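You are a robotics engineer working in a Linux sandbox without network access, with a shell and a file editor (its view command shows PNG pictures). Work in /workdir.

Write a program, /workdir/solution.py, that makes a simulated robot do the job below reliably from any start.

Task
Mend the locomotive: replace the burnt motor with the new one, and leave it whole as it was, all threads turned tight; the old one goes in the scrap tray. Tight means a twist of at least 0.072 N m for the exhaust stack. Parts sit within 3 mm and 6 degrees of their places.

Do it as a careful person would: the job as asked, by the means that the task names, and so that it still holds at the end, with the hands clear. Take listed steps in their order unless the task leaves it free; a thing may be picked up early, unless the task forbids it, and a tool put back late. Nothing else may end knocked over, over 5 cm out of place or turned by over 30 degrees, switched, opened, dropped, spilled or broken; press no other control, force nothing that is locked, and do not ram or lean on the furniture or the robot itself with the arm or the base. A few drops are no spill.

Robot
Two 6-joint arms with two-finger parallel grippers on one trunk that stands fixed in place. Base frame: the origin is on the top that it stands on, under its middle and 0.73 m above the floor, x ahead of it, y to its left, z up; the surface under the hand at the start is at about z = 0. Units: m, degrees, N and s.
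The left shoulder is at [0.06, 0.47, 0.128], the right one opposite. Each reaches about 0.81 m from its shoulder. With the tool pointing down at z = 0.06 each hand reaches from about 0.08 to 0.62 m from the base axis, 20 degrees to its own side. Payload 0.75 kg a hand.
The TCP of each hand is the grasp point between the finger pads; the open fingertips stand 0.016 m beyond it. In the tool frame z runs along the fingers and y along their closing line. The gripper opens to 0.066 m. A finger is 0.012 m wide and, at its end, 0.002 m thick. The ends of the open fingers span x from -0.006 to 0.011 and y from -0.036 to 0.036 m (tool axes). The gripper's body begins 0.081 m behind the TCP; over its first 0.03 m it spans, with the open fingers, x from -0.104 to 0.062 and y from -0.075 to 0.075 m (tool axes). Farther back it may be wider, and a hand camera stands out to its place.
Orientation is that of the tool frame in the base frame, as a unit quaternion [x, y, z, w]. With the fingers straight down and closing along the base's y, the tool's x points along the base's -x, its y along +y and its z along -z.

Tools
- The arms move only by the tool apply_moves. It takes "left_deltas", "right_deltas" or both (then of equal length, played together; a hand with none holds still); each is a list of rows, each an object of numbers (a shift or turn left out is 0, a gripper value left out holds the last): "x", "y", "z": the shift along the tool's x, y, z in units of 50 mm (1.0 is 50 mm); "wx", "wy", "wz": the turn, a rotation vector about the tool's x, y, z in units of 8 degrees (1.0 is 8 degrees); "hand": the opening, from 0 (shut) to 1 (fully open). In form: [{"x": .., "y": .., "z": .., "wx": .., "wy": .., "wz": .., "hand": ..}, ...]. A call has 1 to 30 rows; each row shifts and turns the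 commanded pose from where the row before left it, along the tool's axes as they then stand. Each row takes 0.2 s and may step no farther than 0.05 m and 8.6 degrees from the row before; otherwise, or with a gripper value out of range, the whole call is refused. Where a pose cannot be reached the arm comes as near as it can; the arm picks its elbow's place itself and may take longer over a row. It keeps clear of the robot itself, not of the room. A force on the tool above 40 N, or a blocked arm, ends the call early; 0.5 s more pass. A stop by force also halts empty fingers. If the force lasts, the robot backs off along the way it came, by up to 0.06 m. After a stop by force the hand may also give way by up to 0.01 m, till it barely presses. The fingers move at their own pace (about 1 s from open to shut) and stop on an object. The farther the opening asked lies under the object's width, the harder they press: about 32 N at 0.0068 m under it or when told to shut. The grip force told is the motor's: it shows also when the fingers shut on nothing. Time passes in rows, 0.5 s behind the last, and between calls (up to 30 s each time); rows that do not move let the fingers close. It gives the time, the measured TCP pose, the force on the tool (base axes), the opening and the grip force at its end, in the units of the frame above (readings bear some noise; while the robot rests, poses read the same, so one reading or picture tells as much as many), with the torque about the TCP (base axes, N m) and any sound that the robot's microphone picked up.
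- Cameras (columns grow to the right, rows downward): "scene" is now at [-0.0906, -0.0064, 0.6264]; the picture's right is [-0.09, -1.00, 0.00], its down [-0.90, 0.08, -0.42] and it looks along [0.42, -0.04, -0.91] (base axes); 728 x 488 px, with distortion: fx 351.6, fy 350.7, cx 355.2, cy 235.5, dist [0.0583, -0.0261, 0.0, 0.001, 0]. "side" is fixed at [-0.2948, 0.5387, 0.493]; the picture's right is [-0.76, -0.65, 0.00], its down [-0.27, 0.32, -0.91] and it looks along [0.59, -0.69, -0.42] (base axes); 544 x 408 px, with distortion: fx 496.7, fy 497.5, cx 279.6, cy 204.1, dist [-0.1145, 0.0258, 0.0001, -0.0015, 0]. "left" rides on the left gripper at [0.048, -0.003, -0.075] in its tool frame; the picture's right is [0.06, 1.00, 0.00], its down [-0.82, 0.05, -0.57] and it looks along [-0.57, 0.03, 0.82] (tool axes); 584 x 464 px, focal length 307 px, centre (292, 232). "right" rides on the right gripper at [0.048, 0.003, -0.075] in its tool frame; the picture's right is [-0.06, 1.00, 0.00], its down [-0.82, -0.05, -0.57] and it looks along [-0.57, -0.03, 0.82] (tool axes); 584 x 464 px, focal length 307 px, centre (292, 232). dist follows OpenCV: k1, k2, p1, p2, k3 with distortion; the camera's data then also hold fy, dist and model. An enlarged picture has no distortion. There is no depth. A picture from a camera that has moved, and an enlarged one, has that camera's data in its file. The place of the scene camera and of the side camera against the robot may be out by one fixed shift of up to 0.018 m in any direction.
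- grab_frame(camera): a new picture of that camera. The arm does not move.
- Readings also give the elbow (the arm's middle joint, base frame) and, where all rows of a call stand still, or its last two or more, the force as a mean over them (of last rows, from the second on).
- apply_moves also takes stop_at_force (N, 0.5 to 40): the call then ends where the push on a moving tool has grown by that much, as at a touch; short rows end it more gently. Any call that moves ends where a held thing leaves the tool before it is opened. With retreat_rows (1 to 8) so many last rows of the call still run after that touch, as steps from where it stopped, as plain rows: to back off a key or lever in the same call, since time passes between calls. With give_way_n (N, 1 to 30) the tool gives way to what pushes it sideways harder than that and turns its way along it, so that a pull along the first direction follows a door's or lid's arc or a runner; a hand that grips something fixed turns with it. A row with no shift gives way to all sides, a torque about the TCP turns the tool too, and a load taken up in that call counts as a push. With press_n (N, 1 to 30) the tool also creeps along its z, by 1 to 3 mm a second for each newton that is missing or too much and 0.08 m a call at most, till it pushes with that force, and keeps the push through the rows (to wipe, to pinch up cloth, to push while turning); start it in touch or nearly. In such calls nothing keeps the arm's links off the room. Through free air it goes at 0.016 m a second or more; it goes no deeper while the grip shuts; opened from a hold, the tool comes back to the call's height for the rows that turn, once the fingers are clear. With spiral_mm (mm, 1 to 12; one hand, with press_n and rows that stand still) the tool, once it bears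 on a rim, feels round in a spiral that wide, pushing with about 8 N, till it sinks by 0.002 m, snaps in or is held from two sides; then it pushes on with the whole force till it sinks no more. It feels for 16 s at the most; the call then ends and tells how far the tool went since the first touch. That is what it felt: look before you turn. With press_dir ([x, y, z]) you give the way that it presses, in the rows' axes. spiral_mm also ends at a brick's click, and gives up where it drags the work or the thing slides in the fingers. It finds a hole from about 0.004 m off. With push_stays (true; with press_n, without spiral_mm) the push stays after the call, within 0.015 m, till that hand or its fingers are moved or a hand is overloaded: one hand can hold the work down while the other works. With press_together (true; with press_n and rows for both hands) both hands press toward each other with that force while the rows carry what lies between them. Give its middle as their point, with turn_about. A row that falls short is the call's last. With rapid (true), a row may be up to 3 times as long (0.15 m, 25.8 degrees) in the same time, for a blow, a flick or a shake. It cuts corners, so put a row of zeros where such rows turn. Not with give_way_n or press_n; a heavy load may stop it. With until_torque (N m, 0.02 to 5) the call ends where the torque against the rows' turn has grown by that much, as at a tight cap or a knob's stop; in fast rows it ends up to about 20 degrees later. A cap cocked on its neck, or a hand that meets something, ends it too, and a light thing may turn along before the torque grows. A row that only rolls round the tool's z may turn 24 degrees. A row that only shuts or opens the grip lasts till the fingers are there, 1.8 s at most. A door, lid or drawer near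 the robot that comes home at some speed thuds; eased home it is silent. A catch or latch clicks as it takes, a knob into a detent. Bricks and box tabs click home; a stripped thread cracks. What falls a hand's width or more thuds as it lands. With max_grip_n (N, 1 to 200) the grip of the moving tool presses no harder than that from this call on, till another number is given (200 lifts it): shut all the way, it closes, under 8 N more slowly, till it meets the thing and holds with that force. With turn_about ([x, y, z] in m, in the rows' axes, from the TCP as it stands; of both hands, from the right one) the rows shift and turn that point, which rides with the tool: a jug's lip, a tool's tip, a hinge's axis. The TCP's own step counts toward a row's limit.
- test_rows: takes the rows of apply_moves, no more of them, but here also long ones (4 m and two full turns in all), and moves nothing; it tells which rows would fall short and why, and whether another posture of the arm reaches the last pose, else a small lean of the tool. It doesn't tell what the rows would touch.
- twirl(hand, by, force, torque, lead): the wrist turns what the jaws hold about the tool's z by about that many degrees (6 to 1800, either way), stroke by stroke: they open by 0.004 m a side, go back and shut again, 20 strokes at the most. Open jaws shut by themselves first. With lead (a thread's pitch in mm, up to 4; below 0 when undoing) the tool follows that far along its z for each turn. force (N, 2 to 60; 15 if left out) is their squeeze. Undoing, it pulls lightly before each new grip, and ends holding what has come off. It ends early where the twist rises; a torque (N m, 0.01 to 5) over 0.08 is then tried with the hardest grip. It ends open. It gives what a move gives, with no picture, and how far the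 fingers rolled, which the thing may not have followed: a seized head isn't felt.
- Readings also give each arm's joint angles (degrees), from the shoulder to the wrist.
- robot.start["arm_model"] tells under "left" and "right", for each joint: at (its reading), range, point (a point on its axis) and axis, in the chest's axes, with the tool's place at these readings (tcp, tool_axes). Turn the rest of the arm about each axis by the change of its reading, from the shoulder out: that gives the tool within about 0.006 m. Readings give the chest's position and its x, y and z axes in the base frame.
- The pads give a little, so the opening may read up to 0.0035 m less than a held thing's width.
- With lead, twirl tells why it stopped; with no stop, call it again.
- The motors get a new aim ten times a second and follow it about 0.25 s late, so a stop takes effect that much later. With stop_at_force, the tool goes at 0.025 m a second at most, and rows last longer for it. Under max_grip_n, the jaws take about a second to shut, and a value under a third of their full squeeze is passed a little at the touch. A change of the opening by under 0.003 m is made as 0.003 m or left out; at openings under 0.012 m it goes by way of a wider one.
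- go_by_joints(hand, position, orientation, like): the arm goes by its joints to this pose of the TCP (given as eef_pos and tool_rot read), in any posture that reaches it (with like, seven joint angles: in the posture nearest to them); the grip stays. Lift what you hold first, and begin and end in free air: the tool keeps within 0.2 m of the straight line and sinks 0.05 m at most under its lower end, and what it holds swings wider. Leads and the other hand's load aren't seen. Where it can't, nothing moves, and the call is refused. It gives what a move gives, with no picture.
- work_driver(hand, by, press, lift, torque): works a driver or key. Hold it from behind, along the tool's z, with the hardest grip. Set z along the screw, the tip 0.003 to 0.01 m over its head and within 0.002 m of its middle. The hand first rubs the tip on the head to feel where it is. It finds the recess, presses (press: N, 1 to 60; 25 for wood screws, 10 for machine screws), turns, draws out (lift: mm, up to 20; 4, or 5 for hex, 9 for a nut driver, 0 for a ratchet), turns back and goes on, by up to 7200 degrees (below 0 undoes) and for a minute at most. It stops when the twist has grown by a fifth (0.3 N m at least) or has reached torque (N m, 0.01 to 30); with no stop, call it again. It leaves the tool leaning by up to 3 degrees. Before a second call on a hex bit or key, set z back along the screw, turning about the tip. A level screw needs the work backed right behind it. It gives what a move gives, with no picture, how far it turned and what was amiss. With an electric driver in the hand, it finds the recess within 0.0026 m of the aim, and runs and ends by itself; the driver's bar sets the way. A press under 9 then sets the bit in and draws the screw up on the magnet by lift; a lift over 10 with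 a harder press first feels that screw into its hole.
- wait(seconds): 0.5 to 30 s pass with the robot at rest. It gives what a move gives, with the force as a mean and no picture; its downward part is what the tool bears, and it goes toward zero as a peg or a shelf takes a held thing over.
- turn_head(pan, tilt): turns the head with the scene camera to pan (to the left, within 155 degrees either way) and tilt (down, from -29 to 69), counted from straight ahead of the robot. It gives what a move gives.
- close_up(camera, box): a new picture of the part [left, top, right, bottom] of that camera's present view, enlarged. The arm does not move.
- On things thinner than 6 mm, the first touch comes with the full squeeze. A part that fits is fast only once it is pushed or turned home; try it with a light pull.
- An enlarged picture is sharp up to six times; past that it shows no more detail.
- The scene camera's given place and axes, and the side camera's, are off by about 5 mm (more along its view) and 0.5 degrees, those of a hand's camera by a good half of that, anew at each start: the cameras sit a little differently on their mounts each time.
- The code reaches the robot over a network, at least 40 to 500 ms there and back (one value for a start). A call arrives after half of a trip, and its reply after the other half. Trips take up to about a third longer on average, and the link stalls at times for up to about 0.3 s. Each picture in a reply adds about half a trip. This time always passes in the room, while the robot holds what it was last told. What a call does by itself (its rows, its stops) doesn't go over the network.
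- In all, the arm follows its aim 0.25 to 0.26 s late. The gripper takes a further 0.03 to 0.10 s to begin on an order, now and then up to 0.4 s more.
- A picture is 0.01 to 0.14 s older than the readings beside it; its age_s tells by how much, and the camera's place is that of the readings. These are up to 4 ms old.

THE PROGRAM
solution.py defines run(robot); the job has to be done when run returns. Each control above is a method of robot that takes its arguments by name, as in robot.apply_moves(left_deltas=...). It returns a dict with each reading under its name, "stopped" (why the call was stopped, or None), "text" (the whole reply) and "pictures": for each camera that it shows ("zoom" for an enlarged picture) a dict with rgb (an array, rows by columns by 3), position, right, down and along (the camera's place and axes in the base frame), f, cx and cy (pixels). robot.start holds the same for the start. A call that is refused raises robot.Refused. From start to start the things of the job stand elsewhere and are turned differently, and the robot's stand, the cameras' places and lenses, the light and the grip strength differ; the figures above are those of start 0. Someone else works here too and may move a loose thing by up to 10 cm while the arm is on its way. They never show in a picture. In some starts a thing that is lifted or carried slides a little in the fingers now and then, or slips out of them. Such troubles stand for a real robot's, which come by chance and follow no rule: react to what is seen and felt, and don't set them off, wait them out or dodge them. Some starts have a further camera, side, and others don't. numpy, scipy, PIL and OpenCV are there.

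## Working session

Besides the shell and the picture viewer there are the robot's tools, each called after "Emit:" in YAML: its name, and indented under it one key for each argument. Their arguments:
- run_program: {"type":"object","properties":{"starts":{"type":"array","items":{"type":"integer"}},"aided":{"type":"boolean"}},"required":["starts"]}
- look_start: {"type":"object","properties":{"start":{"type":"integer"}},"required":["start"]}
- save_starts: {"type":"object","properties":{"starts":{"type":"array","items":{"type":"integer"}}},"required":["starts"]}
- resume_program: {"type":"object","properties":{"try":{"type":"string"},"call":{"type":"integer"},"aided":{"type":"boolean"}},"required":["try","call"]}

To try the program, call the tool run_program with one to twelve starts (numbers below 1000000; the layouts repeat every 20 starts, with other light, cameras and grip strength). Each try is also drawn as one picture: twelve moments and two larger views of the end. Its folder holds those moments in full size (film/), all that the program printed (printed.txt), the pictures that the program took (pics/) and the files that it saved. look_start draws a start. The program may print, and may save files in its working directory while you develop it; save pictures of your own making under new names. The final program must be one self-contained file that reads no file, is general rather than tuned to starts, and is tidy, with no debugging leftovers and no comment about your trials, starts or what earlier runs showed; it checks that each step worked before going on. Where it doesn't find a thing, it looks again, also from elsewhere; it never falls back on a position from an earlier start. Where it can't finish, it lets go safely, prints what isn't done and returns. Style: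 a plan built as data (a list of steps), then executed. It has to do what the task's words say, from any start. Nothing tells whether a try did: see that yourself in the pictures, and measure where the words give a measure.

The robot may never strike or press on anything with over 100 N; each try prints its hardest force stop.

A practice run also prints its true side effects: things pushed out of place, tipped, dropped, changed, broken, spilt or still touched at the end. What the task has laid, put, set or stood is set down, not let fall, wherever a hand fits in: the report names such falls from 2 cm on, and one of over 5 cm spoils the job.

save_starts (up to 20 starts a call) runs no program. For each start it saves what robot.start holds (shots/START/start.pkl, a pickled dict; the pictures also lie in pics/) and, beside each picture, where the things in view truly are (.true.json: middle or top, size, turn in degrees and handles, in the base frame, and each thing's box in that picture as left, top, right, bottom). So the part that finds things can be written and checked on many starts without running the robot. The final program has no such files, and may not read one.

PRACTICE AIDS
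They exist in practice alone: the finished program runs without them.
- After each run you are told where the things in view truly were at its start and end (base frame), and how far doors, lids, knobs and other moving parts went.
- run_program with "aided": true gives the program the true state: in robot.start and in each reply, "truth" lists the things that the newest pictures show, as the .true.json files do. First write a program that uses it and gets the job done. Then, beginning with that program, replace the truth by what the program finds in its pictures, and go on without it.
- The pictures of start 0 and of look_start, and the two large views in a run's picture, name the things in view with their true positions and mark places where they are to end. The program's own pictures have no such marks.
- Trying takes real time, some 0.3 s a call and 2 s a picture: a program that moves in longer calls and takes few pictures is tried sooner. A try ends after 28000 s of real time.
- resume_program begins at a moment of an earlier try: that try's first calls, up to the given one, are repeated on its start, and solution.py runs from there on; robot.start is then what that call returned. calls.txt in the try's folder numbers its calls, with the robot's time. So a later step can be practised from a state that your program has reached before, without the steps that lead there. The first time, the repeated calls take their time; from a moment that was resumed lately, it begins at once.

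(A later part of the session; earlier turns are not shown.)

```bash
cd /workdir; cat src/f_bench.py; sed -n 1,330p src/g_job.py
```

```text
# ---------------------------------------------------------------------------------- bench

class Bench:
    """Where the things were last seen, which parts may since have gone astray, and the room between them."""

    def __init__(self):
        self.at = {}
        self.fitted = (OLD_MOTOR, CLIP, BATTERY, BONNET, STACK)
        self.astray, self.paper = set(), np.zeros((0, 3))

    def shape(self, name):
        return locomotive(self.fitted) if name == LOCO else SHAPES[name]

    def seat(self, name):
        return self.at[LOCO] @ PARTS[name].seat

    def owner(self, name):
        return LOCO if name in self.fitted else name

    def where(self, name):
        return self.seat(name) if name in self.fitted else self.at[name]

    def take(self, name):
        self.fitted = tuple(other for other in self.fitted if other != name)
        self.at.pop(name, None)

    def put(self, name, T):
        self.take(name)
        self.at[name] = T

    def lose(self, name):
        self.put(name, self.where(name))
        self.astray.add(name)

    def fit(self, name):
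        self.take(name)
        self.astray.discard(name)
        self.fitted += (name,)

    def bears(self, name, T):
        """Whether a pose is over a thing's footprint."""
        return (abs((inv(self.at[name]) @ T)[:2, 3]) < self.shape(name).corners.max(0)[:2]).all()

    def move(self, name, T):
        """Notes a thing's new place; parts that lie on it go along."""
        if name in self.at and name not in PARTS:
            shift = T @ inv(self.at[name])
            self.at.update({part: shift @ place for part, place in self.at.items() if part in PARTS and self.bears(name, place)})
        self.at[name] = T

    def shift(self, by):
        self.at = {name: shifted(T, *by) for name, T in self.at.items()}
        self.paper = self.paper + by

    def screens(self, but=None, margin=1.5 * MM):
        return [(self.shape(name), T, margin) for name, T in self.at.items() if name != but]

    def lookalikes(self, colour, but):
        """As screens, those solids of the things that could be taken for that colour."""
        alike = MISTAKEN_FOR.get(colour, (colour,))
        found = [([solid for solid in shape.solids if solid[0] in alike], T) for shape, T, _ in self.screens(but)]
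        return [(Shape(solids), T, 3 * MM) for solids, T in found if solids]

    def hidden(self, eye, points, but):
        return np.any([shape.hides(carry(inv(T), eye), carry(inv(T), points)) for shape, T, _ in self.screens(but)], axis=0)

    def surface(self, eye, place, but):
        """Where the line from the eye to a place on the table first meets a thing, or else the table."""
        ray = place + np.outer(np.linspace(1, 0, 200), eye - place)
        return ray[max(0, np.sum(~self.hidden(eye, ray, but)) - 1)]

    def from_under(self, name):
        """The shortest level shift that takes a part out from under the locomotive."""
        points = carry(inv(self.at[LOCO]) @ self.where(name), SHAPES[name].skin(4 * MM))
        points, half = points[points[:, 2] < 0.03], SHAPES[LOCO].corners.max(0) + 3 * MM
        ways = [way * max(0, abs(way) @ half - (points @ way).min(initial=1)) for way in (X, -X, Y, -Y)]
        return self.at[LOCO][:3, :3] @ min(ways, key=norm)

    def things(self, grain, but=None):
        return np.vstack([carry(T, shape.skin(grain)) for shape, T, _ in self.screens(but)] + [np.zeros((1, 3))])

    def tall(self):
        """Points on the robot's pole and on the leaflet, which leans back from its foot."""
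        return np.vstack([POLE] + [self.paper + [0.36 * z, 0, z] for z in np.arange(0, 0.3, 0.03)])

    def obstacles(self, grain=0.012, but=None):
        return np.vstack([self.things(grain, but), self.tall()])


def lowest(T, solids):
    return min(carry(T, corners)[:, 2].min() for corners in solids)


def clearance(obstacles, T, boxes):
    """How near the obstacles come to the boxes, which are given in the frame T."""
    points = carry(inv(T), obstacles)
    return min(norm(np.maximum(np.maximum(b.min(0) - points, points - b.max(0)), 0), axis=1).min() for b in boxes)


# ------------------------------------------------------------------------------------ job

WILD, ROUGH, FAIR, FINE = spread(12, 6, 2, 4), spread(10, 3.5, 1, 4), spread(4, 4, 3, 3), spread(1.5, 1, 0.4, 0.7)
IN_FINGERS = np.r_[np.array([2.5, 0.5, 2.5]) * MM, np.radians([1.0, 4.0, 0.8])]
SLID = IN_FINGERS * [3, 1, 3, 1, 4, 1]
SEATED, UNSEATED, MOVED = spread(1, 1.2, 0.8, 1.5), spread(2, 2.5, 5, 3), spread(20, 1.5, 0.7, 6)
VANTAGE = {LOCO: (0.03, 0.18), TRAY: (0.04, 0.16), REST: (0.02, 0.14), BONNET: (0.01, 0.13)}
REACH = (0.21, 0.59)
FARTHEST = 0.69
SWING = 150
STROKE_LEAD = 0.8 * MM


class Job:
    def __init__(self, robot):
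        self.link, self.bench = Link(robot), Bench()
        self.arms = [Arm(self.link, side) for side in ("right", "left")]
        self.arm, self.held, self.in_hand, self.width = self.arms[0], None, None, None

    # Moving about

    def bulk(self):
        """The room that the hand takes with what it holds, in the tool's frame."""
        if self.held:
            return hand_boxes(self.arm.width) + [carry(self.in_hand, SHAPES[self.held].corners)]
        return hand_boxes(FULL_OPENING)

    def roomy(self, T):
        return self.arm.joints_for(T) is not None and clearance(self.bench.obstacles(), T, self.bulk()) > 0.012

    def way_to(self, target, reach):
        """Up, over whatever stands between, and down, swinging within that reach of the shoulder; a part is
        carried slowly and no higher than it takes. Gives how much that crowds the tall things, and the path."""
        arm, things, bulk, height = self.arm, self.bench.things(4 * MM), self.bulk(), 0.0
        floor, pace = (0.035, 0.015) if self.held else (0.07, 0.03)
        margin = 0.009 if self.held and arm is self.arms[0] else 0.022
        here, q = arm.tool, arm.q
        bends = [arm.stretched(arm.drawn_in(T, reach)) for T in (here, target) if arm.span(T) > reach]
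        for corner in bends + [target]:
            for T in [arm.true_tool(q)] + arm.line(q, corner, 0.008):
                A = shifted(T, z=max(0, height - T[2, 3]))
                while lowest(A, bulk) < floor or clearance(things, A, bulk) < margin:
                    A = shifted(A, z=5 * MM)
                    height = A[2, 3]
            q = arm.joints_for(corner)
        over = [arm.stretched(shifted(T, z=max(0, height - T[2, 3])))
                for T in (here, *bends, target) if T[2, 3] < height or T is not here and T is not target]
        path = arm.path(over + [target], pace)
        room = np.array([clearance(self.bench.tall(), arm.true_tool(q), bulk) for q in path])
        return np.maximum(np.clip(0.8 * min(room[0], room[-1]), 4 * MM, 0.02) - room, 0).sum(), path

    def travel(self, target, opening=None):
        ways = []
        for reach in (1, 0.4, 0.34, 0.28, 0.23):
            with suppress(Trouble):
                ways.append(self.way_to(target, reach))
            if ways and ways[-1][0] == 0:
                break
        if not ways:
            raise Trouble(f"the {self.arm.side} hand cannot get there")
        self.arm.follow(min(ways, key=first)[1], opening)

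    def withdraw(self):
        place = self.arm.pivots[0] * [1, 0.85, 0] + [0.22, 0, 0.26]
        target = pose(place, pointing_down(self.arm.bearing(pose(place))))
        if gap(self.arm.tool, target)[0] > 0.03:
            self.travel(target, opening=None if self.held else FULL_OPENING)

    def use(self, arm):
        if arm is not self.arm:
            self.withdraw()
            self.arm = arm
        if not arm.calibrated:
            self.calibrate()

    def nearer_arm(self, T):
        return min(self.arms, key=lambda arm: arm.span(T))

    def worker(self):
        """The arm that reaches every seat of the locomotive."""
        for arm in self.arms:
            if all(arm.gets_to(self.bench.seat(name) @ part.grip.pose) for name, part in PARTS.items()):
                return arm
        raise Trouble("neither hand reaches all of the locomotive")

    # Finding things

    def note(self, name, fit):
        """Keeps a convincing fit; a thing that looks the same from both ends keeps its heading."""
        if not convincing(fit):
            return False
        T, before = fit.pose, self.bench.at.get(name)
        if name == STACK:
            T = T @ pose(turn=spin("z", -heading(inv(before) @ T)))
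        elif name in (TRAY, REST, BONNET, BATTERY, CLIP) and before is not None and T[:3, 0] @ before[:3, 0] < 0:
            T = T @ HALF_TURN
        self.bench.move(name, T)
        return True

    def screen(self, view, name):
        """Tells the view what may stand in front of the thing."""
        view.screens = self.bench.screens(but=name) + [arm.screen() for arm in self.arms]
        if self.held not in (None, name):
            view.screens.append((SHAPES[self.held], self.arm.tool @ self.in_hand, 1.5 * MM))
        return view

    def sight(self, name, *unsure, view=None):
        """Looks for a thing about where it was, with the hand's camera; given a second spread, also farther off."""
        shape, guess = self.bench.shape(name), self.bench.at[name]
        view = view or self.arm.view(carry(guess, shape.corners), 0.006 + 2.5 * unsure[-1][0])
        guess = level(guess) if lean(guess) < 3 else guess
        return self.note(name, self.screen(view, name).verify(shape, guess, *(in_axes(guess, axes) for axes in unsure)))

    def sweep(self, name, view):
        place = self.bench.at[name][:3, 3] * [1, 1, 0]
        return self.note(name, self.screen(view, name).sweep(self.bench.shape(name), place, 0.11))

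    def search(self, name):
        """Looks for a thing round where it was, with the scene camera, which tells its height poorly."""
        self.withdraw()
        place, camera = self.bench.at[name][:3, 3], told_camera(self.link.picture("scene"))
        found = self.sweep(name, View(self.link.framed("scene", carry(inv(camera), [place]), 0.14)))
        self.bench.move(name, shifted(self.bench.at[name], z=place[2] - self.bench.at[name][2, 3]))
        return found

    def vantage(self, name):
        """A place for the hand from which a thing shows well, past the bonnet if that is held."""
        back, height = VANTAGE.get(name, (0.0, 0.095))
        sides = (-0.75, 0.75) if self.held == BONNET else (0,)
        for turn, z, side in product((0, 180, 90, -90), (height, height + 0.04), sides):
            T = level(self.bench.at[name]) @ pose(turn=spin("z", turn))
            T = self.arm.stretched(T @ pose([back + z - height, side * z, z], pointing_down(180)))
            if self.roomy(T):
                return T
        raise Trouble(f"the {self.arm.side} hand cannot get over the {name}")

    def find(self, name):
        """Brings the hand over a thing and sees where it is, looking farther afield if it has moved."""
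        for _ in range(0 if name in self.bench.astray else 4):
            before = self.bench.at[name]
            self.travel(self.vantage(name), opening=None if self.held else FULL_OPENING)
            self.check_hold()
            if self.sight(name, ROUGH if self.arm.calibrated else WILD) or self.sweep(name, self.arm.view()):
                distance, angle = gap(before, self.bench.at[name])
                if distance < 0.02 and angle < 15:
                    return
            elif not self.search(name):
                break
        if name not in PARTS or not self.hunt(name):
            raise Trouble(f"the {name} was not found")

    def views_of(self, name, T, height, radius):
        """Pictures of the place where a part may lie at T, from three sides that give a clear view."""
        if self.arm.span(T) > FARTHEST:
            self.use(self.nearer_arm(T))
        arm, probe = self.arm, carry(T, SHAPES[name].skin(SHAPES[name].size / 5))
        stands, headings = [], []
        for yaw, z in product(range(0, 360, 30), (height, height + 0.04)):
            A = arm.stretched(pose(probe.mean(0), spin("z", yaw)) @ pose([0.013 - 0.47 * z, 0, z], pointing_down(0)))
            if self.roomy(A):
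                hidden = self.bench.hidden((A @ arm.mount)[:3, 3], probe, name).mean()
                stands.append((hidden + 2 * z + 0.3 * abs(wrap(yaw - arm.bearing(T))) / 180, yaw, A))
        for _ in stands[:3]:
            _, yaw, A = min(stands, key=lambda s: s[0] + sum(max(0, 1 - abs(wrap(s[1] - yaw)) / 100) for yaw in headings))
            headings.append(yaw)
            self.travel(A, opening=FULL_OPENING)
            yield self.screen(arm.view(probe, radius), name)

    def spots(self, name, views):
        """Poses of a part where its colour shows in the views: the likeliest, by their strength and nearness."""
        shape, (colour, radius), last, found = SHAPES[name], LOOSE[name].spot, self.bench.at[name][:3, 3], []
        for view in views:
            eye = view.camera[:3, 3]
            view.screens = self.bench.lookalikes(colour, name) + [arm.screen() for arm in self.arms]
            for strength, place in sorted(view.blobs(colour, radius, self.bench.paper), key=first)[-5:]:
                foot = self.bench.surface(eye, place, name)
                place = foot + (eye - foot) * shape.middle[2] / (eye - foot)[2]
                found.append((-strength / (1 + (norm((place - last)[:2]) / 0.25) ** 2),
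                              shifted(shape.laid(-Z), *place[:2], foot[2])))
        return [T for _, T in sorted(found, key=first)[:8]]

    def leads(self, name):
        """Where to look for a lost part: where it was, where the hand's camera sees its colour, on the deck, farther off."""
        yield self.bench.at[name]
        yield from self.spots(name, self.views_of(name, self.bench.at[name], 0.21, 0.5))
        yield self.bench.seat(name)
        for x in (-0.015, 0.06):
            yield self.bench.seat(name) @ pose([x, 0, 0] - PARTS[name].seat[:3, 3] * X)
        self.stand_clear()
        yield from self.spots(name, [View(self.link.picture("scene"))])

    def study(self, name, lead):
        """Looks closely at one place. Tells how well the part fits there, and how it then lies."""
        shape, rests = SHAPES[name], [side for _, *sides in LOOSE[name].rests for side in sides]
        views, T, score = [], lead, 0.0
        for view in self.views_of(name, lead, 0.08 + 0.6 * shape.size, 0.5 * shape.size):
            views.append(view)
            rival = view.tumbled(shape, T if score > 0.6 else lead, rests).pose
            _, T, score = max((agreement(views, shape, A) for A in (T, rival)), key=first)
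        if score > 0.45:
            turns = [shape.turned(spin("xz", turn)) for turn in product(range(0, 360, 30), (0, 180))]
            _, T, score = max((agreement(views, shape, T @ turn) for turn in turns), key=first)
        return score, T

    def hunt(self, name):
        """Finds a part that has gone astray, however it lies; the more places are tried, the less it takes to convince."""
        self.bench.lose(name)
        places, best = [], (0.0, None)
        for lead in self.leads(name):
            if all(norm(lead[:3, 3] - place) > 0.2 * SHAPES[name].size for place in places):
                places.append(lead[:3, 3])
                best = max(best, self.study(name, lead), key=first)
                if best[0] > max(0.8 - 0.03 * len(places), 0.58):
                    self.bench.put(name, best[1])
                    return True
        return False

    def survey(self):
        """Clears the view, and finds the things and the leaflet with the scene camera."""
        self.stand_clear()
        for pan in (None, 0, 25, -25):
            if pan is not None:
                self.link.call("turn_head", pan=pan, tilt=60)
            view = View(self.link.picture("scene"))
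            for name, colour, height in ((LOCO, "yellow", 0.07), (TRAY, "red", 0.01), (REST, "blue", 0.006)):
                for place in [p for p in view.patches(colour, height) if 0 < p[0] < 0.65 and abs(p[1]) < 0.55][:3]:
                    if name not in self.bench.at:
                        self.note(name, self.screen(view, name).sweep(self.bench.shape(name), place, 0.04))
            if all(name in self.bench.at for name in (LOCO, TRAY, REST)):
                break
        else:
            raise Trouble("the locomotive, the tray and the motor's rest were not all found")
        view.screens = self.bench.screens(margin=8 * MM)
        self.bench.paper = view.paper_foot()
        for name in (TRAY, REST):
            T = self.bench.at[name]
            if abs(wrap(heading(T) - self.nearer_arm(T).bearing(T))) < 90:
                self.bench.at[name] = T @ HALF_TURN
        self.bench.at[NEW_MOTOR] = shifted(self.bench.at[REST], z=6 * MM)
        self.search(NEW_MOTOR)

    def calibrate(self):
        """Learns how the arm's readings are out, from looks at one thing with the wrist turned this way and that."""
        arm = self.arm
        marks = (LOCO, REST, TRAY) if arm is self.arms[0] else (REST, LOCO, TRAY)
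        name = min(marks, key=lambda name: max(arm.span(self.bench.at[name]), REACH[1]))
        unsure = spread(0.5, 0.5, 0.25, 0.2) if name == LOCO else spread(0.6, 0.8, 0.5, 0.2)
        arm.find_camera()
        mount, sightings, expected = arm.mount, [], self.bench.at[name]
        self.find(name)
        for roll, back, side, rise in ((0, 0, 0, 0.02), (-70, 0, 0.03, 0), (0, 0.06, 0, 0), (70, 0, -0.03, 0),
                                       (-70, 0.03, -0.03, 0.02), (70, 0.03, 0.03, 0.02), (0, 0.04, 0.04, 0.04)):
            T = self.bench.at[name]
            T = pose(T[:3, 3] * [1, 1, 0], spin("z", arm.bearing(T))) @ pose([-back, side, VANTAGE[name][1] + rise])
            T = T @ pose(turn=spin("z", roll)) @ pose([-0.02, 0, 0], pointing_down(0))
            if not self.roomy(T):
                continue
            self.travel(T)
            if not self.sight(name, WILD):
                sightings = []
                self.find(name)
                continue
            sightings.append((arm.q, inv(arm.tool @ arm.mount) @ self.bench.at[name]))
            stand, misfit = arm.calibrate(sightings, mount, unsure)
            self.bench.move(name, stand)
            if len(sightings) >= 4 and misfit < 0.3 * len(sightings):
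                arm.calibrated = True
                if gap(expected, stand)[0] < 0.035:
                    self.bench.move(name, pose(expected[:3, 3] * [1, 1, 0], stand[:3, :3]))
                    self.bench.shift((stand - expected)[:3, 3] * [1, 1, 0])
                return
        raise Trouble(f"the {arm.side} arm could not be set true")

    # Handling parts

    def gripping(self):
        return self.arm.width > self.width - 5 * MM

    def check_hold(self, view=None):
        """Makes sure that the part is still in the fingers; given a view, sees how it sits in them."""
        name = self.held
        if name and not self.gripping():
            raise Trouble(f"the {name} slipped out of the fingers")
        if name and view:
            fit = self.screen(view, name).verify(SHAPES[name], self.arm.tool @ self.in_hand,
                                                 in_axes(self.in_hand, IN_FINGERS), in_axes(self.in_hand, SLID))
            if convincing(fit):
                self.in_hand = inv(self.arm.tool) @ fit.pose
            elif fit.length > 0.6:
                self.bench.astray.add(name)
                raise Trouble(f"the {name} does not show in the fingers")

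    def well_held(self):
        part = PARTS[self.held]
        return (abs(untwist(self.in_hand @ part.grip.pose)) < part.leeway).all()

    def hold(self, name, grip):
        """Notes that the fingers have the part; they square it across their closing line."""
        seen = untwist(inv(grip.pose) @ inv(self.bench.where(name)) @ self.arm.tool)
        self.held, self.in_hand, self.width = name, inv(grip.pose @ twist(seen * [1, 0, 1, 0, 1, 0])), grip.width
        self.bench.take(name)

    def over_seat(self):
        """How far the held part is over its seat, at its higher end."""
        corners = SHAPES[self.held].corners
        return (carry(inv(self.bench.seat(self.held)) @ self.arm.tool @ self.in_hand, corners) - corners)[:, 2].max()

    def choose(self, name, rather):
        """The best way to take a part as it lies: the arm (that one, if it can), the part's pose and the grip, if any."""
        T, owner = self.bench.where(name), self.bench.owner(name)
        fine = self.bench.things(2.5 * MM, owner)
        obstacles = np.vstack([fine[norm(fine - T[:3, 3], axis=1) < 0.09], self.bench.obstacles(but=owner)])
        obstacles, least = obstacles[obstacles[:, 2] > 0.012], np.inf
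        best = self.arm if self.arm.span(T) < REACH[1] else self.nearer_arm(T), T, None
        for cost, lie, grip in ways_to_take(name, T):
            if cost >= least:
                break
            at = lie @ grip.pose
            out = way_out(at, carry(lie, SHAPES[name].corners))
            cost += tightness(min(hand(opening_for(grip.width)).distance(carry(inv(shifted(at, *shift)), obstacles))
                                  for shift in (0 * out, 0.3 * out, 0.6 * out, out, out + 0.04 * Z)))
            for arm in self.arms:
                total = cost + 1.5 * (arm is not rather)
                if total < least and arm.span(T) < FARTHEST and arm.gets_to(at) and arm.elbow_room(obstacles, at) > 0:
                    least, best = total, (arm, lie, grip)
        return best

    def nudge(self, name):
        """Sets the shut fingers on a part that no grip suits, and drags it a little way toward more room."""
        arm, obstacles = self.arm, self.bench.obstacles(5 * MM, name)
```

```bash
cd /workdir; sed -n 331,720p src/g_job.py
```

```text
        skin = carry(self.bench.at[name], SHAPES[name].skin(4 * MM))
        top, away = max(skin, key=lambda point: point[2] - norm((point - skin.mean(0))[:2])), skin.mean(0) - obstacles
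        stands = [arm.stretched(pose(top, pointing_down(yaw)) @ inv(FINGERTIPS)) for yaw in range(0, 360, 30)]
        T = max(stands, key=lambda T: arm.gets_to(T) + hand(0).distance(carry(inv(T), obstacles)))
        way = unit(norm(away, axis=1) ** -5 @ away * [1, 1, 0]) + 5 * (arm.drawn_in(T, 0.4) - T)[:3, 3]
        self.bench.lose(name)
        self.travel(shifted(T, z=0.009), opening=0)
        arm.lower(0.03)
        arm.go(shifted(arm.tool, *0.025 * unit(way) - 3 * MM * Z), pace=0.005, learn=False)
        arm.go(shifted(arm.tool, z=0.03), pace=0.008)

    def reach_for(self, name, grip):
        """Brings the open fingers to the part's sides."""
        owner, astray = self.bench.owner(name), name in self.bench.astray
        for _ in range(3):
            T = self.bench.where(name)
            self.travel(shifted(T @ grip.pose, *way_out(T @ grip.pose, carry(T, SHAPES[name].corners))), opening_for(grip.width))
            if not self.sight(owner, FAIR if astray else FINE) and not astray:
                if owner == name:
                    self.bench.lose(name)
                raise Trouble(f"the {owner} is not where it was")
            if gap(T, self.bench.where(name))[0] < 4 * MM:
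                break
        self.arm.go(self.bench.where(name) @ grip.pose, pace=0.005)
        self.arm.settle(self.bench.where(name) @ grip.pose, (0.5 if name == STACK else 0.9) * MM)

    def grasp(self, name, width):
        self.arm.shut(PARTS[name].squeeze)
        if abs(self.arm.width + 1 * MM - width) > 3 * MM:
            self.bench.lose(name)
            raise Trouble(f"the fingers did not close on the {name}")

    def comes_off(self):
        """Pulls lightly at the held part and tells whether the locomotive stays behind; if not, lets it down again."""
        start, stand, before = self.arm.tool, self.bench.at[LOCO], self.over_seat()
        self.arm.go(shifted(start, z=0.011), pace=0.003, learn=False)
        free = self.sight(LOCO, spread(2, 4, 2, 1)) and self.over_seat() > before + 4 * MM
        self.bench.move(LOCO, stand)
        if not free:
            self.arm.go(start, pace=0.003, learn=False)
            self.bench.fit(self.held)
            self.held = None
        return free

    def lift(self):
        self.arm.go(self.arm.stretched(shifted(self.arm.tool, z=0.02)), pace=0.006)
        self.bench.astray.discard(self.held)
        self.check_hold(self.arm.view())

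    def pick(self, name, rather):
        """Takes a part up, with that arm if it can."""
        arm = self.arm if name in self.bench.astray else self.choose(name, rather)[0]
        for _ in self.arms:
            self.use(arm)
            self.find(self.bench.owner(name))
            arm, lie, grip = self.choose(name, rather)
            if arm is self.arm:
                break
        else:
            raise Trouble(f"the {name} has moved out of the {self.arm.side} hand's reach")
        if name not in self.bench.fitted:
            self.bench.put(name, lie)
            if not grip:
                self.nudge(name)
        if not grip:
            raise Trouble(f"neither hand can get at the {name}")
        self.reach_for(name, grip)
        self.grasp(name, grip.width)
        aside = self.bench.from_under(name)
        self.hold(name, grip)
        if aside.any():
            arm.go(shifted(arm.tool, *aside + 2 * MM * Z), pace=0.003, learn=False)
        if name not in (CLIP, STACK) or gap(self.bench.seat(name), arm.tool @ self.in_hand)[0] > 0.01:
            arm.go(shifted(arm.tool, z=0.011), pace=0.003, learn=False)
        elif not self.comes_off():
            raise Trouble(f"the {name} does not come off")
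        self.lift()

    def fetch(self, name, arm=None):
        """Gets a part well into a hand (that arm's, if one is named), if need be by putting it down and taking it anew."""
        for _ in range(6):
            self.pick(name, arm or self.arm)
            if arm in (None, self.arm) and self.well_held():
                return
            self.park(arm or self.arm)
        raise Trouble(f"the {name} does not come to sit well in the hand")

    def release(self):
        arm, name, self.held = self.arm, self.held, None
        arm.relax()
        self.bench.put(name, arm.tool @ self.in_hand)
        arm.open(opening_for(self.width))
        arm.go(shifted(arm.tool, *way_out(arm.tool, carry(self.bench.at[name], SHAPES[name].corners))), pace=0.008)

    def set_down(self, place):
        T, corners = self.arm.stretched(shifted(place @ inv(self.in_hand), z=0.009)), [SHAPES[self.held].corners]
        self.travel(shifted(T, z=lowest(place, corners) + 0.009 - lowest(T @ self.in_hand, corners)))
        self.check_hold()
        self.arm.lower(0.03)
        self.release()

    def free_spot(self, corners, hands):
        """A clear place on the table, near at hand, for a part with these corners and for each (arm, tool pose) at it."""
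        obstacles, here, boxes, spots = self.bench.obstacles(), self.arm.tool, hand_boxes(opening_for(self.width)), []
        (_, giving), (taker, taking) = hands
        for x, y in product(np.arange(0.02, 0.55, 0.015), np.arange(-0.44, 0.45, 0.015)):
            spans = [arm.span(pose([x, y, 0])) for arm, _ in hands]
            if REACH[0] < min(spans) and max(spans) < REACH[1]:
                cost = abs(norm([x, y] - here[:2, 3]) - 0.04) + 3 * max(0, max(spans) - 0.48)
                spots += [(cost + 0.0005 * abs(wrap(yaw + heading(giving) - heading(here))), x, y, yaw)
                          for yaw in range(0, 360, 30)]

        def rooms(T):
            yield clearance(obstacles, T, [corners]) - 0.008
            for arm, tool in hands:
                yield clearance(obstacles, T @ tool, boxes)
                yield arm.elbow_room(obstacles, T)
                yield clearance(obstacles, shifted(T @ tool, z=0.14), boxes)
            yield REACH[1] + 0.008 - taker.span(T)
            yield float(all(arm.gets_to(T @ tool) for arm, tool in hands))
            yield float(taker.gets_to(taker.drawn_in(T @ taking, taker.span(T @ taking) - 0.012)))

        best, most = None, 0.008
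        for _, x, y, yaw in sorted(spots):
            T = pose([x, y, 0], spin("z", yaw))
            if all(room > most for room in rooms(T)):
                best, most = T, min(rooms(T))
                if most > 0.027:
                    break
        if best is None:
            raise Trouble(f"there is no room to put the {self.held} down")
        return best

    def park(self, taker):
        """Puts the held part on the table, as near to upright as the grip allows, where that arm can take it again."""
        name, grip = self.held, Grip(inv(self.in_hand), self.width)
        _, lie, rest = best_rest(name, grip)
        _, twin, again = (ways_to_take(name, rest) or [(0, lie, grip)])[0]
        spot = self.free_spot(carry(rest, SHAPES[name].corners), [(self.arm, lie @ grip.pose), (taker, twin @ again.pose)])
        self.set_down(spot @ lie)
        if lean(lie) > 3:
            self.bench.put(name, spot @ rest)
            self.bench.lose(name)

    def offer(self):
        """Lowers the held part by sight till it rests in its seat."""
        arm, name = self.arm, self.held
        entry = PARTS[name].entry

        def at_height(height):
            return self.bench.seat(name) @ pose([0, 0, height]) @ inv(self.in_hand)

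        def hover():
            return arm.true_tool(arm.nodded(arm.joints_for(at_height(entry - 1 * MM), arm.q), -4.5 * MM))

        def look():
            view = arm.view()
            self.check_hold(view)
            if not self.well_held():
                raise Trouble(f"the {name} has slid in the fingers")
            if not self.sight(LOCO, FINE, view=view) and name != BONNET:
                raise Trouble("the locomotive is not where it was")

        if name == BONNET:
            self.find(LOCO)
            self.travel(at_height(0.085) @ pose([0.003, 0, 0]))
            arm.settle(at_height(0.085) @ pose([0.003, 0, 0]), 1.5 * MM)
            arm.go(at_height(0.047) @ pose([0.003, 0, 0]), pace=0.006)
            look()
            arm.settle(at_height(0.036), 1 * MM, 0.04)
        else:
            self.travel(at_height(0.03))
            look()
        for slack in (0, 0.4 * MM, 0.8 * MM):
            arm.go(hover(), pace=0.005)
            look()
            arm.settle(hover(), 0.5 * MM, self.in_hand[2, 3])
            arm.lower(entry + 0.012)
            self.check_hold(arm.view())
            if self.over_seat() < PARTS[name].proud + slack:
                return
        raise Trouble(f"the {name} does not go into its seat")

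    def confirm(self, name, slack=0.0):
        """Sees whether the part sits where it belongs in the locomotive, or at most that much higher; tells how high."""
        self.bench.put(name, shifted(self.bench.seat(name), z=slack / 2))
        self.bench.lose(name)
        self.travel(self.vantage(LOCO), opening=FULL_OPENING)
        view = self.arm.view(carry(self.bench.at[LOCO], SHAPES[LOCO].corners))
        if not self.sight(LOCO, FINE, view=view):
            raise Trouble("the locomotive is not where it was")
        if not self.sight(name, SEATED, UNSEATED, view=view):
            raise Trouble(f"the {name} does not show at its place")
        rise = np.clip(self.bench.at[name][2, 3] - self.bench.seat(name)[2, 3], 0, slack)
        distance, angle = gap(shifted(self.bench.seat(name), z=rise), self.bench.at[name])
        if distance > 2.5 * MM or angle > 4:
            raise Trouble(f"the {name} does not sit right")
        self.bench.fit(name)
        return rise

    def regrip(self, name, roll, rise):
        """Opens round a part that is so far up its thread, rolls the wrist to that angle and shuts again."""
        arm, seat, grip = self.arm, self.bench.seat(name), PARTS[name].grip
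        arm.open(opening_for(grip.width))
        arm.roll(roll)
        arm.settle(seat @ pose([0, 0, rise], spin("z", heading(arm.tool) - heading(seat))) @ grip.pose, 1.2 * MM)
        self.grasp(name, grip.width)

    def make_ready(self, name):
        """Fits again what belongs under a part, if that has had to come out."""
        for below in BUILD[:BUILD.index(name)]:
            if below not in self.bench.fitted:
                self.fit(below)

    # The steps

    def bring_near(self, name):
        worker = self.worker()
        if self.choose(name, worker)[0] is not worker:
            self.pick(name, worker)
            self.park(worker)

    def unscrew(self, name):
        if name not in self.bench.fitted:
            return
        grip = PARTS[name].grip
        self.use(self.worker())
        self.find(LOCO)
        self.reach_for(name, grip)
        for stroke in range(12):
            self.regrip(name, SWING, min(stroke / 6, 1) * THREAD_LENGTH)
            self.arm.roll(-SWING)
            if stroke >= 6:
                self.bench.put(name, self.arm.tool @ inv(grip.pose))
                self.hold(name, grip)
                if self.comes_off():
                    break
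        else:
            raise Trouble(f"the {name} does not come off")
        self.lift()
        self.park(self.arm)

    def lay_aside(self, name):
        if name in self.bench.fitted:
            self.pick(name, self.worker())
            self.park(self.arm)

    def scrap(self, name):
        def berth():
            return level(self.bench.at[TRAY]) @ pose([0.007, 0, 0.004])

        over = berth() @ PARTS[name].grip.pose
        self.use(next((arm for arm in self.arms if arm.gets_to(over)), self.nearer_arm(over)))
        self.find(TRAY)
        self.fetch(name, self.arm)
        self.travel(self.arm.stretched(shifted(berth() @ inv(self.in_hand), z=0.045)))
        if not self.sight(TRAY, FINE, MOVED):
            self.find(TRAY)
        self.set_down(berth())
        self.find(name)
        if (abs(carry(inv(berth()) @ self.bench.at[name], SHAPES[name].middle) - SHAPES[name].middle) > [0.03, 0.025, 0.008]).any():
            raise Trouble(f"the {name} does not lie in the tray")
        self.bench.astray.discard(name)

    def fit(self, name):
        self.make_ready(name)
        self.fetch(name, self.worker())
        self.link.snapped = False
        self.offer()
        home = name != CLIP or self.arm.press(34)
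        self.release()
        if not home:
            self.bench.lose(name)
            raise Trouble(f"the {name} does not snap home")
        self.confirm(name)

    def screw_on(self, name):
        if name not in self.bench.fitted:
            self.make_ready(name)
            self.fetch(name, self.worker())
            self.offer()
            self.release()
        arm, grip, idle = self.arm, PARTS[name].grip, [0.03]
        rise = self.confirm(name, THREAD_LENGTH)
        self.reach_for(name, Grip(shifted(grip.pose, z=rise), grip.width))
        for stroke in range(12):
            self.regrip(name, -SWING, max(rise - stroke * STROKE_LEAD, 0))
            if not arm.roll(SWING - 25, step=11, until_torque=0.05):
                idle.append(arm["torque"][2])
            elif arm.wring(np.median(idle) + 0.1):
                break
        else:
            raise Trouble(f"the {name} does not come tight")
        arm.open(opening_for(grip.width))
        self.confirm(name)

    def stand_clear(self):
        for self.arm in self.arms[::-1]:
            self.withdraw()

    # When something goes wrong

    def empty_hand(self):
        """Notes a part that has slipped out, puts down one that is still held, and opens the fingers."""
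        arm, name = self.arm, self.held
        arm.call("wait", seconds=1)
        if name and not self.gripping():
            arm.shut(PARTS[name].squeeze)
            self.bench.astray.add(name)
            self.width = arm.width
            if arm.width < 2 * MM:
                place = carry(arm.tool @ self.in_hand, SHAPES[name].middle)
                foot = self.bench.surface(place, place * [1, 1, 0], name)
                self.bench.put(name, shifted(SHAPES[name].laid(-Z, self.arm.tool[:3, :3] @ self.in_hand[:3, :3]), *foot))
                self.held = None
        if self.held:
            self.park(arm)
        else:
            arm.relax()
            arm.open(min(FULL_OPENING, arm.width + 0.014))

    def recover(self):
        """Empties the hand, stands each part that has gone astray on the table again, and checks the locomotive."""
        self.empty_hand()
        if self.arm is self.arms[0] and self.arm.calibrated:
            self.find(LOCO)
        for name in sorted(self.bench.astray):
            self.fetch(name)
            self.park(self.arm)
        if NEW_MOTOR in self.bench.fitted and STACK not in self.bench.fitted:
            self.use(self.worker())
            self.confirm(self.bench.fitted[-1])

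    def give_up(self):
        """Puts down what is held and takes the hands away, as far as that can be done."""
        for action in (self.empty_hand, self.stand_clear):
            try:
                action()
            except Trouble as trouble:
                print(f"While stopping, {trouble}.")


PLAN = [
    ("find the things", Job.survey),
    ("put the new motor within reach", Job.bring_near, NEW_MOTOR),
    ("unscrew the exhaust stack", Job.unscrew, STACK),
    ("lift off the bonnet", Job.lay_aside, BONNET),
    ("lift out the battery pack", Job.lay_aside, BATTERY),
    ("pull off the motor clip", Job.lay_aside, CLIP),
    ("put the burnt motor in the scrap tray", Job.scrap, OLD_MOTOR),
    ("fit the new motor", Job.fit, NEW_MOTOR),
    ("press the motor clip home", Job.fit, CLIP),
    ("fit the battery pack", Job.fit, BATTERY),
    ("fit the bonnet", Job.fit, BONNET),
    ("screw the exhaust stack on tight", Job.screw_on, STACK),
    ("take the hands away", Job.stand_clear),
]
TRIES = 8


def attempt(job, title, step, *things):
    for tried in range(TRIES):
        try:
            if tried:
                job.recover()
            step(job, *things)
            return True
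        except Trouble as trouble:
            print(f"Trying to {title}: {trouble}.")
    return False


def run(robot):
    job = Job(robot)
    for done, entry in enumerate(PLAN):
        if not attempt(job, *entry):
            job.give_up()
            print("Not done: " + "; ".join(title for title, *_ in PLAN[done:]) + ".")
            return
    print("The locomotive is mended.")
```

```bash
cd /workdir; cat dev/hooks.py; echo -----; cat dev/drop.py dev/inj.py dev/r.py; echo -----; cat dev/fake.py; echo ----; cat dev/t50.py; echo; cat dev/seats.py
```

```text
# ---- development hooks
import pickle, os, time, traceback, copy
np.set_printoptions(precision=2, suppress=True, linewidth=170)
DEV = dict(calls=0, n=0, pics=0, t0=time.time())
def pr(T): return np.round(np.r_[T[:3,3]*1000,Rotation.from_matrix(T[:3,:3]).as_euler('xyz',degrees=True)],1)
_print=print
def log(*a):
    if DEV.get('stdout'): _print(*a)
    else:
        with open('log.txt','a') as f: _print(f"[{DEV['calls']}]",*a,file=f)
_call=Link.call
def watch(things):
    for t in things:
        if 'centre' in t:
            was=DEV.setdefault('seen',{}).get(t['name']); DEV['seen'][t['name']]=t
            if was and t['name'] in('diesel locomotive','scrap tray','motor rest','locomotive leaflet') and (norm(np.subtract(was['centre'],t['centre']))>0.003 or abs(wrap(was['yaw']-t['yaw']))>2): log('MOVED',t['name'],was['centre'],was['yaw'],'->',t['centre'],t['yaw'],t['tilt'])
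def _call2(self,name,**k):
    DEV['calls']+=1
    r=_call(self,name,**k)
    if name in('grab_frame','close_up'): DEV['pics']+=1
    if r.get('truth'): DEV['truth']=r['truth']; watch(r['truth'])
    if r.get('stopped'): log('STOPPED',name,r['stopped'])
    job=DEV.get('job')
    if job and 'left_eef_pos' in r:
        a=job.arm; sd=a.side; rows=k.get(sd+'_deltas',[])
        with open('trace.txt','a') as f: _print(DEV['calls'],name[:5],len(rows),sd[0],r['time_s'],(np.array(r[sd+'_eef_pos'])*1000).round(1),'F',r[sd+'_ft_force'],'T',r[sd+'_torque'],'w',r[sd+'_gripper_width'],r[sd+'_grip_force'],'q',np.array(r[sd+'_joint angles'])[JOINTS],'aim',np.degrees(a.aim).round(1),job.held or '',tstr(job.held) if job.held else '',file=f)
    extra=[l for l in r['text'].split('\n') if not l.startswith(('left_','right_','time_s','chest','head pan','left joints','right joints','taken','mean force')) and 'times; it has' not in l and l.strip()]
    if extra: log('TEXT',name,extra)
    return r
Link.call=_call2
def truth(name):
    for t in DEV.get('truth',[]):
        if t['name'].endswith(name) and 'centre' in t: return t
def tstr(name):
    t=truth(name)
    return '' if t is None else f"T{np.round(np.array(t['centre'])*1000).astype(int)}y{t['yaw']:.0f}t{t['tilt']}"
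def overlay(v,items,z=1.5):
    im=cv2.resize(v.rgb[:,:,::-1],None,fx=z,fy=z,interpolation=cv2.INTER_CUBIC)
    for k,(m,T) in enumerate(items):
        P,_=v.outline(m,T,2.0); uv=(v.project(carry(T,P))+0.5)*z-0.5
        col=[(255,0,255),(255,255,0),(0,255,0),(0,0,255)][k%4]
        for a in np.round(uv).astype(int): im[a[1],a[0]]=col
    return im
def dump(v,name,**k):
    pickle.dump(dict(jpg=cv2.imencode('.jpg',v.rgb,[1,98,cv2.IMWRITE_JPEG_SAMPLING_FACTOR,cv2.IMWRITE_JPEG_SAMPLING_FACTOR_444])[1],f=v.f,centre=v.centre,camera=v.camera,screens2=[((s.solids,s.lines),T,m) for s,T,m in v.screens],**k),open(name+'.pkl','wb'))
def mkshape(d):
    s=Shape.__new__(Shape); s.__dict__.update(d); return s
def undump(f):
    d=pickle.load(open(f,'rb')); rgb=d['rgb'] if 'rgb' in d else cv2.imdecode(d['jpg'],1)
    v=View(dict(rgb=rgb,f=d['f'],cx=d['centre'][0]+0.5,cy=d['centre'][1]+0.5),d['camera'])
    v.screens=[(mkshape(s),T,m) for s,T,m in d['screens']] if 'screens' in d else [(Shape(*s),T,m) for s,T,m in d['screens2']]; v.d=d
    return v
def sname(shape):
    return next((k for k,s in SHAPES.items() if s is shape),LOCO if shape.solids else 'fingers')
def logged(kind):
    f0=getattr(View,kind)
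    def f(self,shape,guess,unsure,*a,**k):
        q=DEV.get('quiet'); DEV['quiet']=True; t=time.process_time()
        try: r=f0(self,shape,guess,unsure,*a,**k)
        finally: DEV['quiet']=q
        if not q:
            DEV['n']+=1; name=f"L{DEV['n']:03d}"; d=pr(inv(guess)@r.pose) if kind=='locate' else pr(r.pose); nm=sname(shape)
            log(f"   {name} {kind[0]} {nm.split()[-1][:7]} s={r.score:.2f} c={r.colour:.2f} v={r.length:.1f} {'' if convincing(r) else 'BAD '}d={d} {tstr(nm)}")
            dump(self,name,shape=(shape.solids,shape.lines),guess=guess,unsure=unsure,fit=tuple(r),name_=nm,truth=DEV.get('truth'))
        return r
    setattr(View,kind,f)
logged('locate'); logged('sweep')
def show(a,tag=''):
    log(tag,'t',a.link.reading['time_s'],pr(a.tool@pose(turn=np.diag([-1.,1,-1]))),'F',a['ft_force'],'Tq',a['torque'],'w',a.width,a['grip_force'],'q6',a['joint angles'][6])
def around(cls,name,after=None,before=None):
    f0=getattr(cls,name)
    def f(self,*a,**k):
        n=DEV['calls']
        if before: before(self,*a,**k)
        r=f0(self,*a,**k)
        if after: after(self,r,DEV['calls']-n,*a,**k)
        return r
    setattr(cls,name,f)
around(Arm,'settle',lambda s,r,n,T,*a:log('   settle',n,pr(inv(T)@s.tool)))
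around(Arm,'shut',lambda s,r,n,*a:log('   shut',s.width,s['grip_force']))
around(Arm,'calibrate',lambda s,r,n,*a:log('   calib',round(r[1],2),pr(r[0]),np.degrees(s.bias).round(1),pr(s.mount)))
_bear=Arm.bear_down
def _bear2(self,*a,**k):
    r=_bear(self,*a,**k)
    DEV.setdefault('trace',[]).append(f"{self.tool[2,3]*1000:.1f}/{r[1]:.0f}")
    return r
Arm.bear_down=_bear2
for _n in ('lower','press'):
    around(Arm,_n,lambda s,r,n,*a,_n=_n:log('   '+_n,r,' '.join(DEV.pop('trace',[]))))
_follow=Arm.follow
def _follow2(self,path,*a,**k):
    r=_follow(self,path,*a,**k)
    if DEV.get('fol'): log('      follow want',np.degrees(path[-1]-path[0]),'short',np.degrees(path[-1]-self.q),'lag',np.degrees(self.lag[:,:3]).ravel())
    return r
Arm.follow=_follow2
for _n in ('find','search','hunt','reach_for','lift','offer','confirm','release','recover','park'):
    around(Job,_n,None,lambda s,*a,_n=_n,**k:log(' ',_n,s.arm.side,*[x for x in a if isinstance(x,str)]))
def dn(T): return (-T[2,:3]).round(2)
def after_choose(s,r,n,name,rather):
    arm,lie,grip=r; log('  choose',name,arm.side,'w',round(grip.width*1000),'pt',(carry(grip.pose,PADS[:3,3])*1000).round(),'tool down',dn(lie@grip.pose),'part down',dn(lie),'rest',dn(best_rest(name,grip)[2]),'usual' if grip is PARTS[name].grip else '')
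around(Job,'choose',after_choose)
_study=Job.study
def _study2(self,name,lead):
    DEV['quiet']=True; DEV['views']=[]; t=time.process_time()
    try: r=_study(self,name,lead)
    finally: DEV['quiet']=False
    DEV['st']=DEV.get('st',0)+1
    log(f"  H{DEV['st']:02d} study {name} lead",pr(lead)[:3],f'score {r[0]:.2f} mid',(carry(r[1],SHAPES[name].middle)*1000).round(),'down',dn(r[1]),tstr(name),f'{time.process_time()-t:.0f}s')
    for k,v in enumerate(DEV['views']): dump(v,f"H{DEV['st']:02d}_{k}",shape=(SHAPES[name].solids,SHAPES[name].lines),guess=lead,unsure=FAIR,fit=(r[1],r[0],0,0),name_=name,truth=DEV.get('truth'),bench=copy.deepcopy(vars(self.bench)))
    return r
Job.study=_study2
_views=Job.views_of
def _views2(self,name,T,height,radius):
    for v in _views(self,name,T,height,radius):
        DEV.setdefault('views',[]).append(v)
        if radius>0.3:
            DEV['ov']=DEV.get('ov',0)+1; dump(v,f"O{DEV['ov']:02d}",shape=(SHAPES[name].solids,SHAPES[name].lines),guess=T,unsure=FAIR,fit=(T,0,0,0),name_=name,truth=DEV.get('truth'),bench=copy.deepcopy(vars(self.bench))); log(f"  O{DEV['ov']:02d}",tstr(name))
        yield v
Job.views_of=_views2
around(Job,'spots',lambda s,r,n,*a:log('  spots',*[pr(T)[:3].round() for T in r]))
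around(Job,'free_spot',lambda s,r,n,*a:log('  spot',pr(r)))
def after_recover(s,r,n):
    if DEV.get('truth') is not None and not s.held and 0:
        s.link.picture('scene'); log('   TRUTH',*[f"{k.split()[-1]}{tstr(k)}" for k in list(PARTS)+[LOCO]])
around(Job,'recover',after_recover)
def save_state(job,k):
    arms=[{n:v for n,v in vars(a).items() if n!='link'} for a in job.arms]
    rest={n:v for n,v in vars(job).items() if n not in('link','arms','arm','bench')}
    pickle.dump(dict(calls=DEV['calls'],arms=arms,arm=job.arms.index(job.arm),bench=vars(job.bench),rest=rest,start={k:v for k,v in job.link.robot.start.items()} if k==0 else None),open(f'S{k}.pkl','wb'))
def load_state(robot,folder,k,origin=None):
    st=pickle.load(open(f'/workdir/runs/{origin or folder}/S0.pkl','rb'))['start']; d=pickle.load(open(f'/workdir/runs/{folder}/S{k}.pkl','rb'))
    class R:
        start=st; Refused=robot.Refused
        def __getattr__(s,n): return getattr(robot,n)
    job=Job(R()); job.link.reading=robot.start; save_state(job,0)
    for a,v in zip(job.arms,d['arms']): vars(a).update(v)
    job.arm=job.arms[d['arm']]; vars(job.bench).update(d['bench']); vars(job).update(d['rest']); DEV['calls']=d['calls']
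    job.arm.call('wait',seconds=0.5)
    return job
def print(*a,**k):
    if DEV.get('inrun'): log('PRINT',*a)
    _print(*a,**k)
around(Arm,'roll',lambda s,r,n,to,**k:log('   roll',round(to),r,'q6',s['joint angles'][6],'Tq',s['torque'][2],'Fz',s['ft_force'][2],(s.tool[:3,3]*1000).round(1),tstr(STACK)))
around(Job,'over_seat',lambda s,r,n:log('   over_seat',round(r*1000,1),pr(inv(s.bench.seat(s.held))@s.arm.tool@s.in_hand)))
around(Job,'well_held',lambda s,r,n:r or log('   NOT well held',pr(s.in_hand@PARTS[s.held].grip.pose)))
def run(robot):
    DEV['inrun']=True
    first=DEV.get('resume',(0,0))[1]
    job=load_state(robot,*DEV['resume']) if first else Job(robot)
    DEV['job']=job
    try:
        for k,entry in enumerate(PLAN):
            if k<first: continue
            save_state(job,k); log('=== STEP',k,entry[0],'sim',job.link.reading['time_s'],'real',round(time.time()-DEV['t0']),'pics',DEV['pics'])
            if not attempt(job,*entry):
                print('GAVE UP at',entry[0]); break
            if k==DEV.get('last'): save_state(job,k+1); break
        else: print('DONE')
    except Exception:
        log(traceback.format_exc()); print(traceback.format_exc()[-200:])
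    log('END sim',job.link.reading['time_s'],'real',round(time.time()-DEV['t0']),'pics',DEV['pics'])
-----

# ---- injected drops
RNG=np.random.default_rng()
_send=Arm.send
def _send2(self,rows,**o):
    job=DEV.get('job')
    if job and job.held and DEV.get('drop') is not None and self is job.arm:
        for k,r in enumerate(rows):
            DEV['drop']-=50*norm([r.get('x',0),r.get('y',0),r.get('z',0)])
            if DEV['drop']<=0:
                DEV['drop']=None; name=job.held
                rows=[dict(r) for r in rows[:k+3]]; rows[k]['hand']=1.0 if self.width>0.04 else float((self.width+0.025)/FULL_OPENING)
                _send(self,rows+[STILL]*2); _send(self,[{'hand':0.0},STILL]); self.aim=self.q
                DEV['drops']=DEV.get('drops',0)+1
                log('INJECTED',name,pr(self.tool@job.in_hand),'w',self.width)
                return 'the held thing left the tool'
    return _send(self,rows,**o)
Arm.send=_send2
_attempt=attempt
DEV['when']=sorted(RNG.choice([2,3,4,5,6,7,8,9,10,11],2,replace=False))
def attempt(job,title,*a):
    k=[e[0] for e in PLAN].index(title)
    if k in DEV['when']: DEV['drop']=RNG.uniform(12,300); log('WILL DROP after',round(DEV['drop']))
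    return _attempt(job,title,*a)
DEV['resume']=('027_start12',11)
-----
from drops import *
def fakejob(start):
    class R:
        class Refused(Exception): pass
    r=R(); r.start=pickle.load(open(f'/workdir/shots/{start}/start.pkl','rb'))
    return Job(r)
----
from fake import *
job=fakejob(0); a=job.arms[0]
st=pickle.load(open('/workdir/runs/035_start0/S8.pkl','rb')); vars(job.bench).update(st['bench']); vars(a).update(st['arms'][0])
q0=np.radians([7.6,16,101.3,8.3,66.4,63.1]); q1=np.radians([63.8,15.4,78.1,6.8,87.8,-50.5])
a.q=q0; T1=a.true_tool(q1)
L=pose([0.469,-0.071,0],spin('z',4))
leaf=carry(L,np.array([[-0.0965*(1-z/0.265)*s,y,z] for y in np.arange(-0.21,0.211,0.01) for z in np.arange(0,0.266,0.01) for s in (1,-1)]))
paper=np.vstack([job.bench.paper+[0.36*z,0,z] for z in np.arange(0,0.3,0.03)])
print((job.bench.paper[::4,:2]*1000).round().T)
for T in a.line(q0,T1,0.03): print(pr(T),round(clearance(leaf,T,hand_boxes(0.066))*1000),round(clearance(paper,T,hand_boxes(0.066))*1000))

import sys,glob,re
for part in ('new motor','motor clip','battery pack','engine bonnet','exhaust stack'):
  print('==',part)
  for f in sorted(sum([glob.glob(f'/workdir/runs/{r}_start*/log.txt') for r in sys.argv[1:]],[])):
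    L=open(f).read().split('\n')
    for i,l in enumerate(L):
        if 'confirm right '+part in l and any('over_seat' in x for x in L[i-6:i]):
            os_=[x for x in L[i-6:i] if 'over_seat' in x][-1].split('over_seat')[1]
            lo=[x for x in L[i-7:i] if ' lower ' in x]
            fit=L[i+2]
            print(f.split('/')[3], os_.ljust(44), re.sub(r'.* l \w+ ','',fit)[:100])
```

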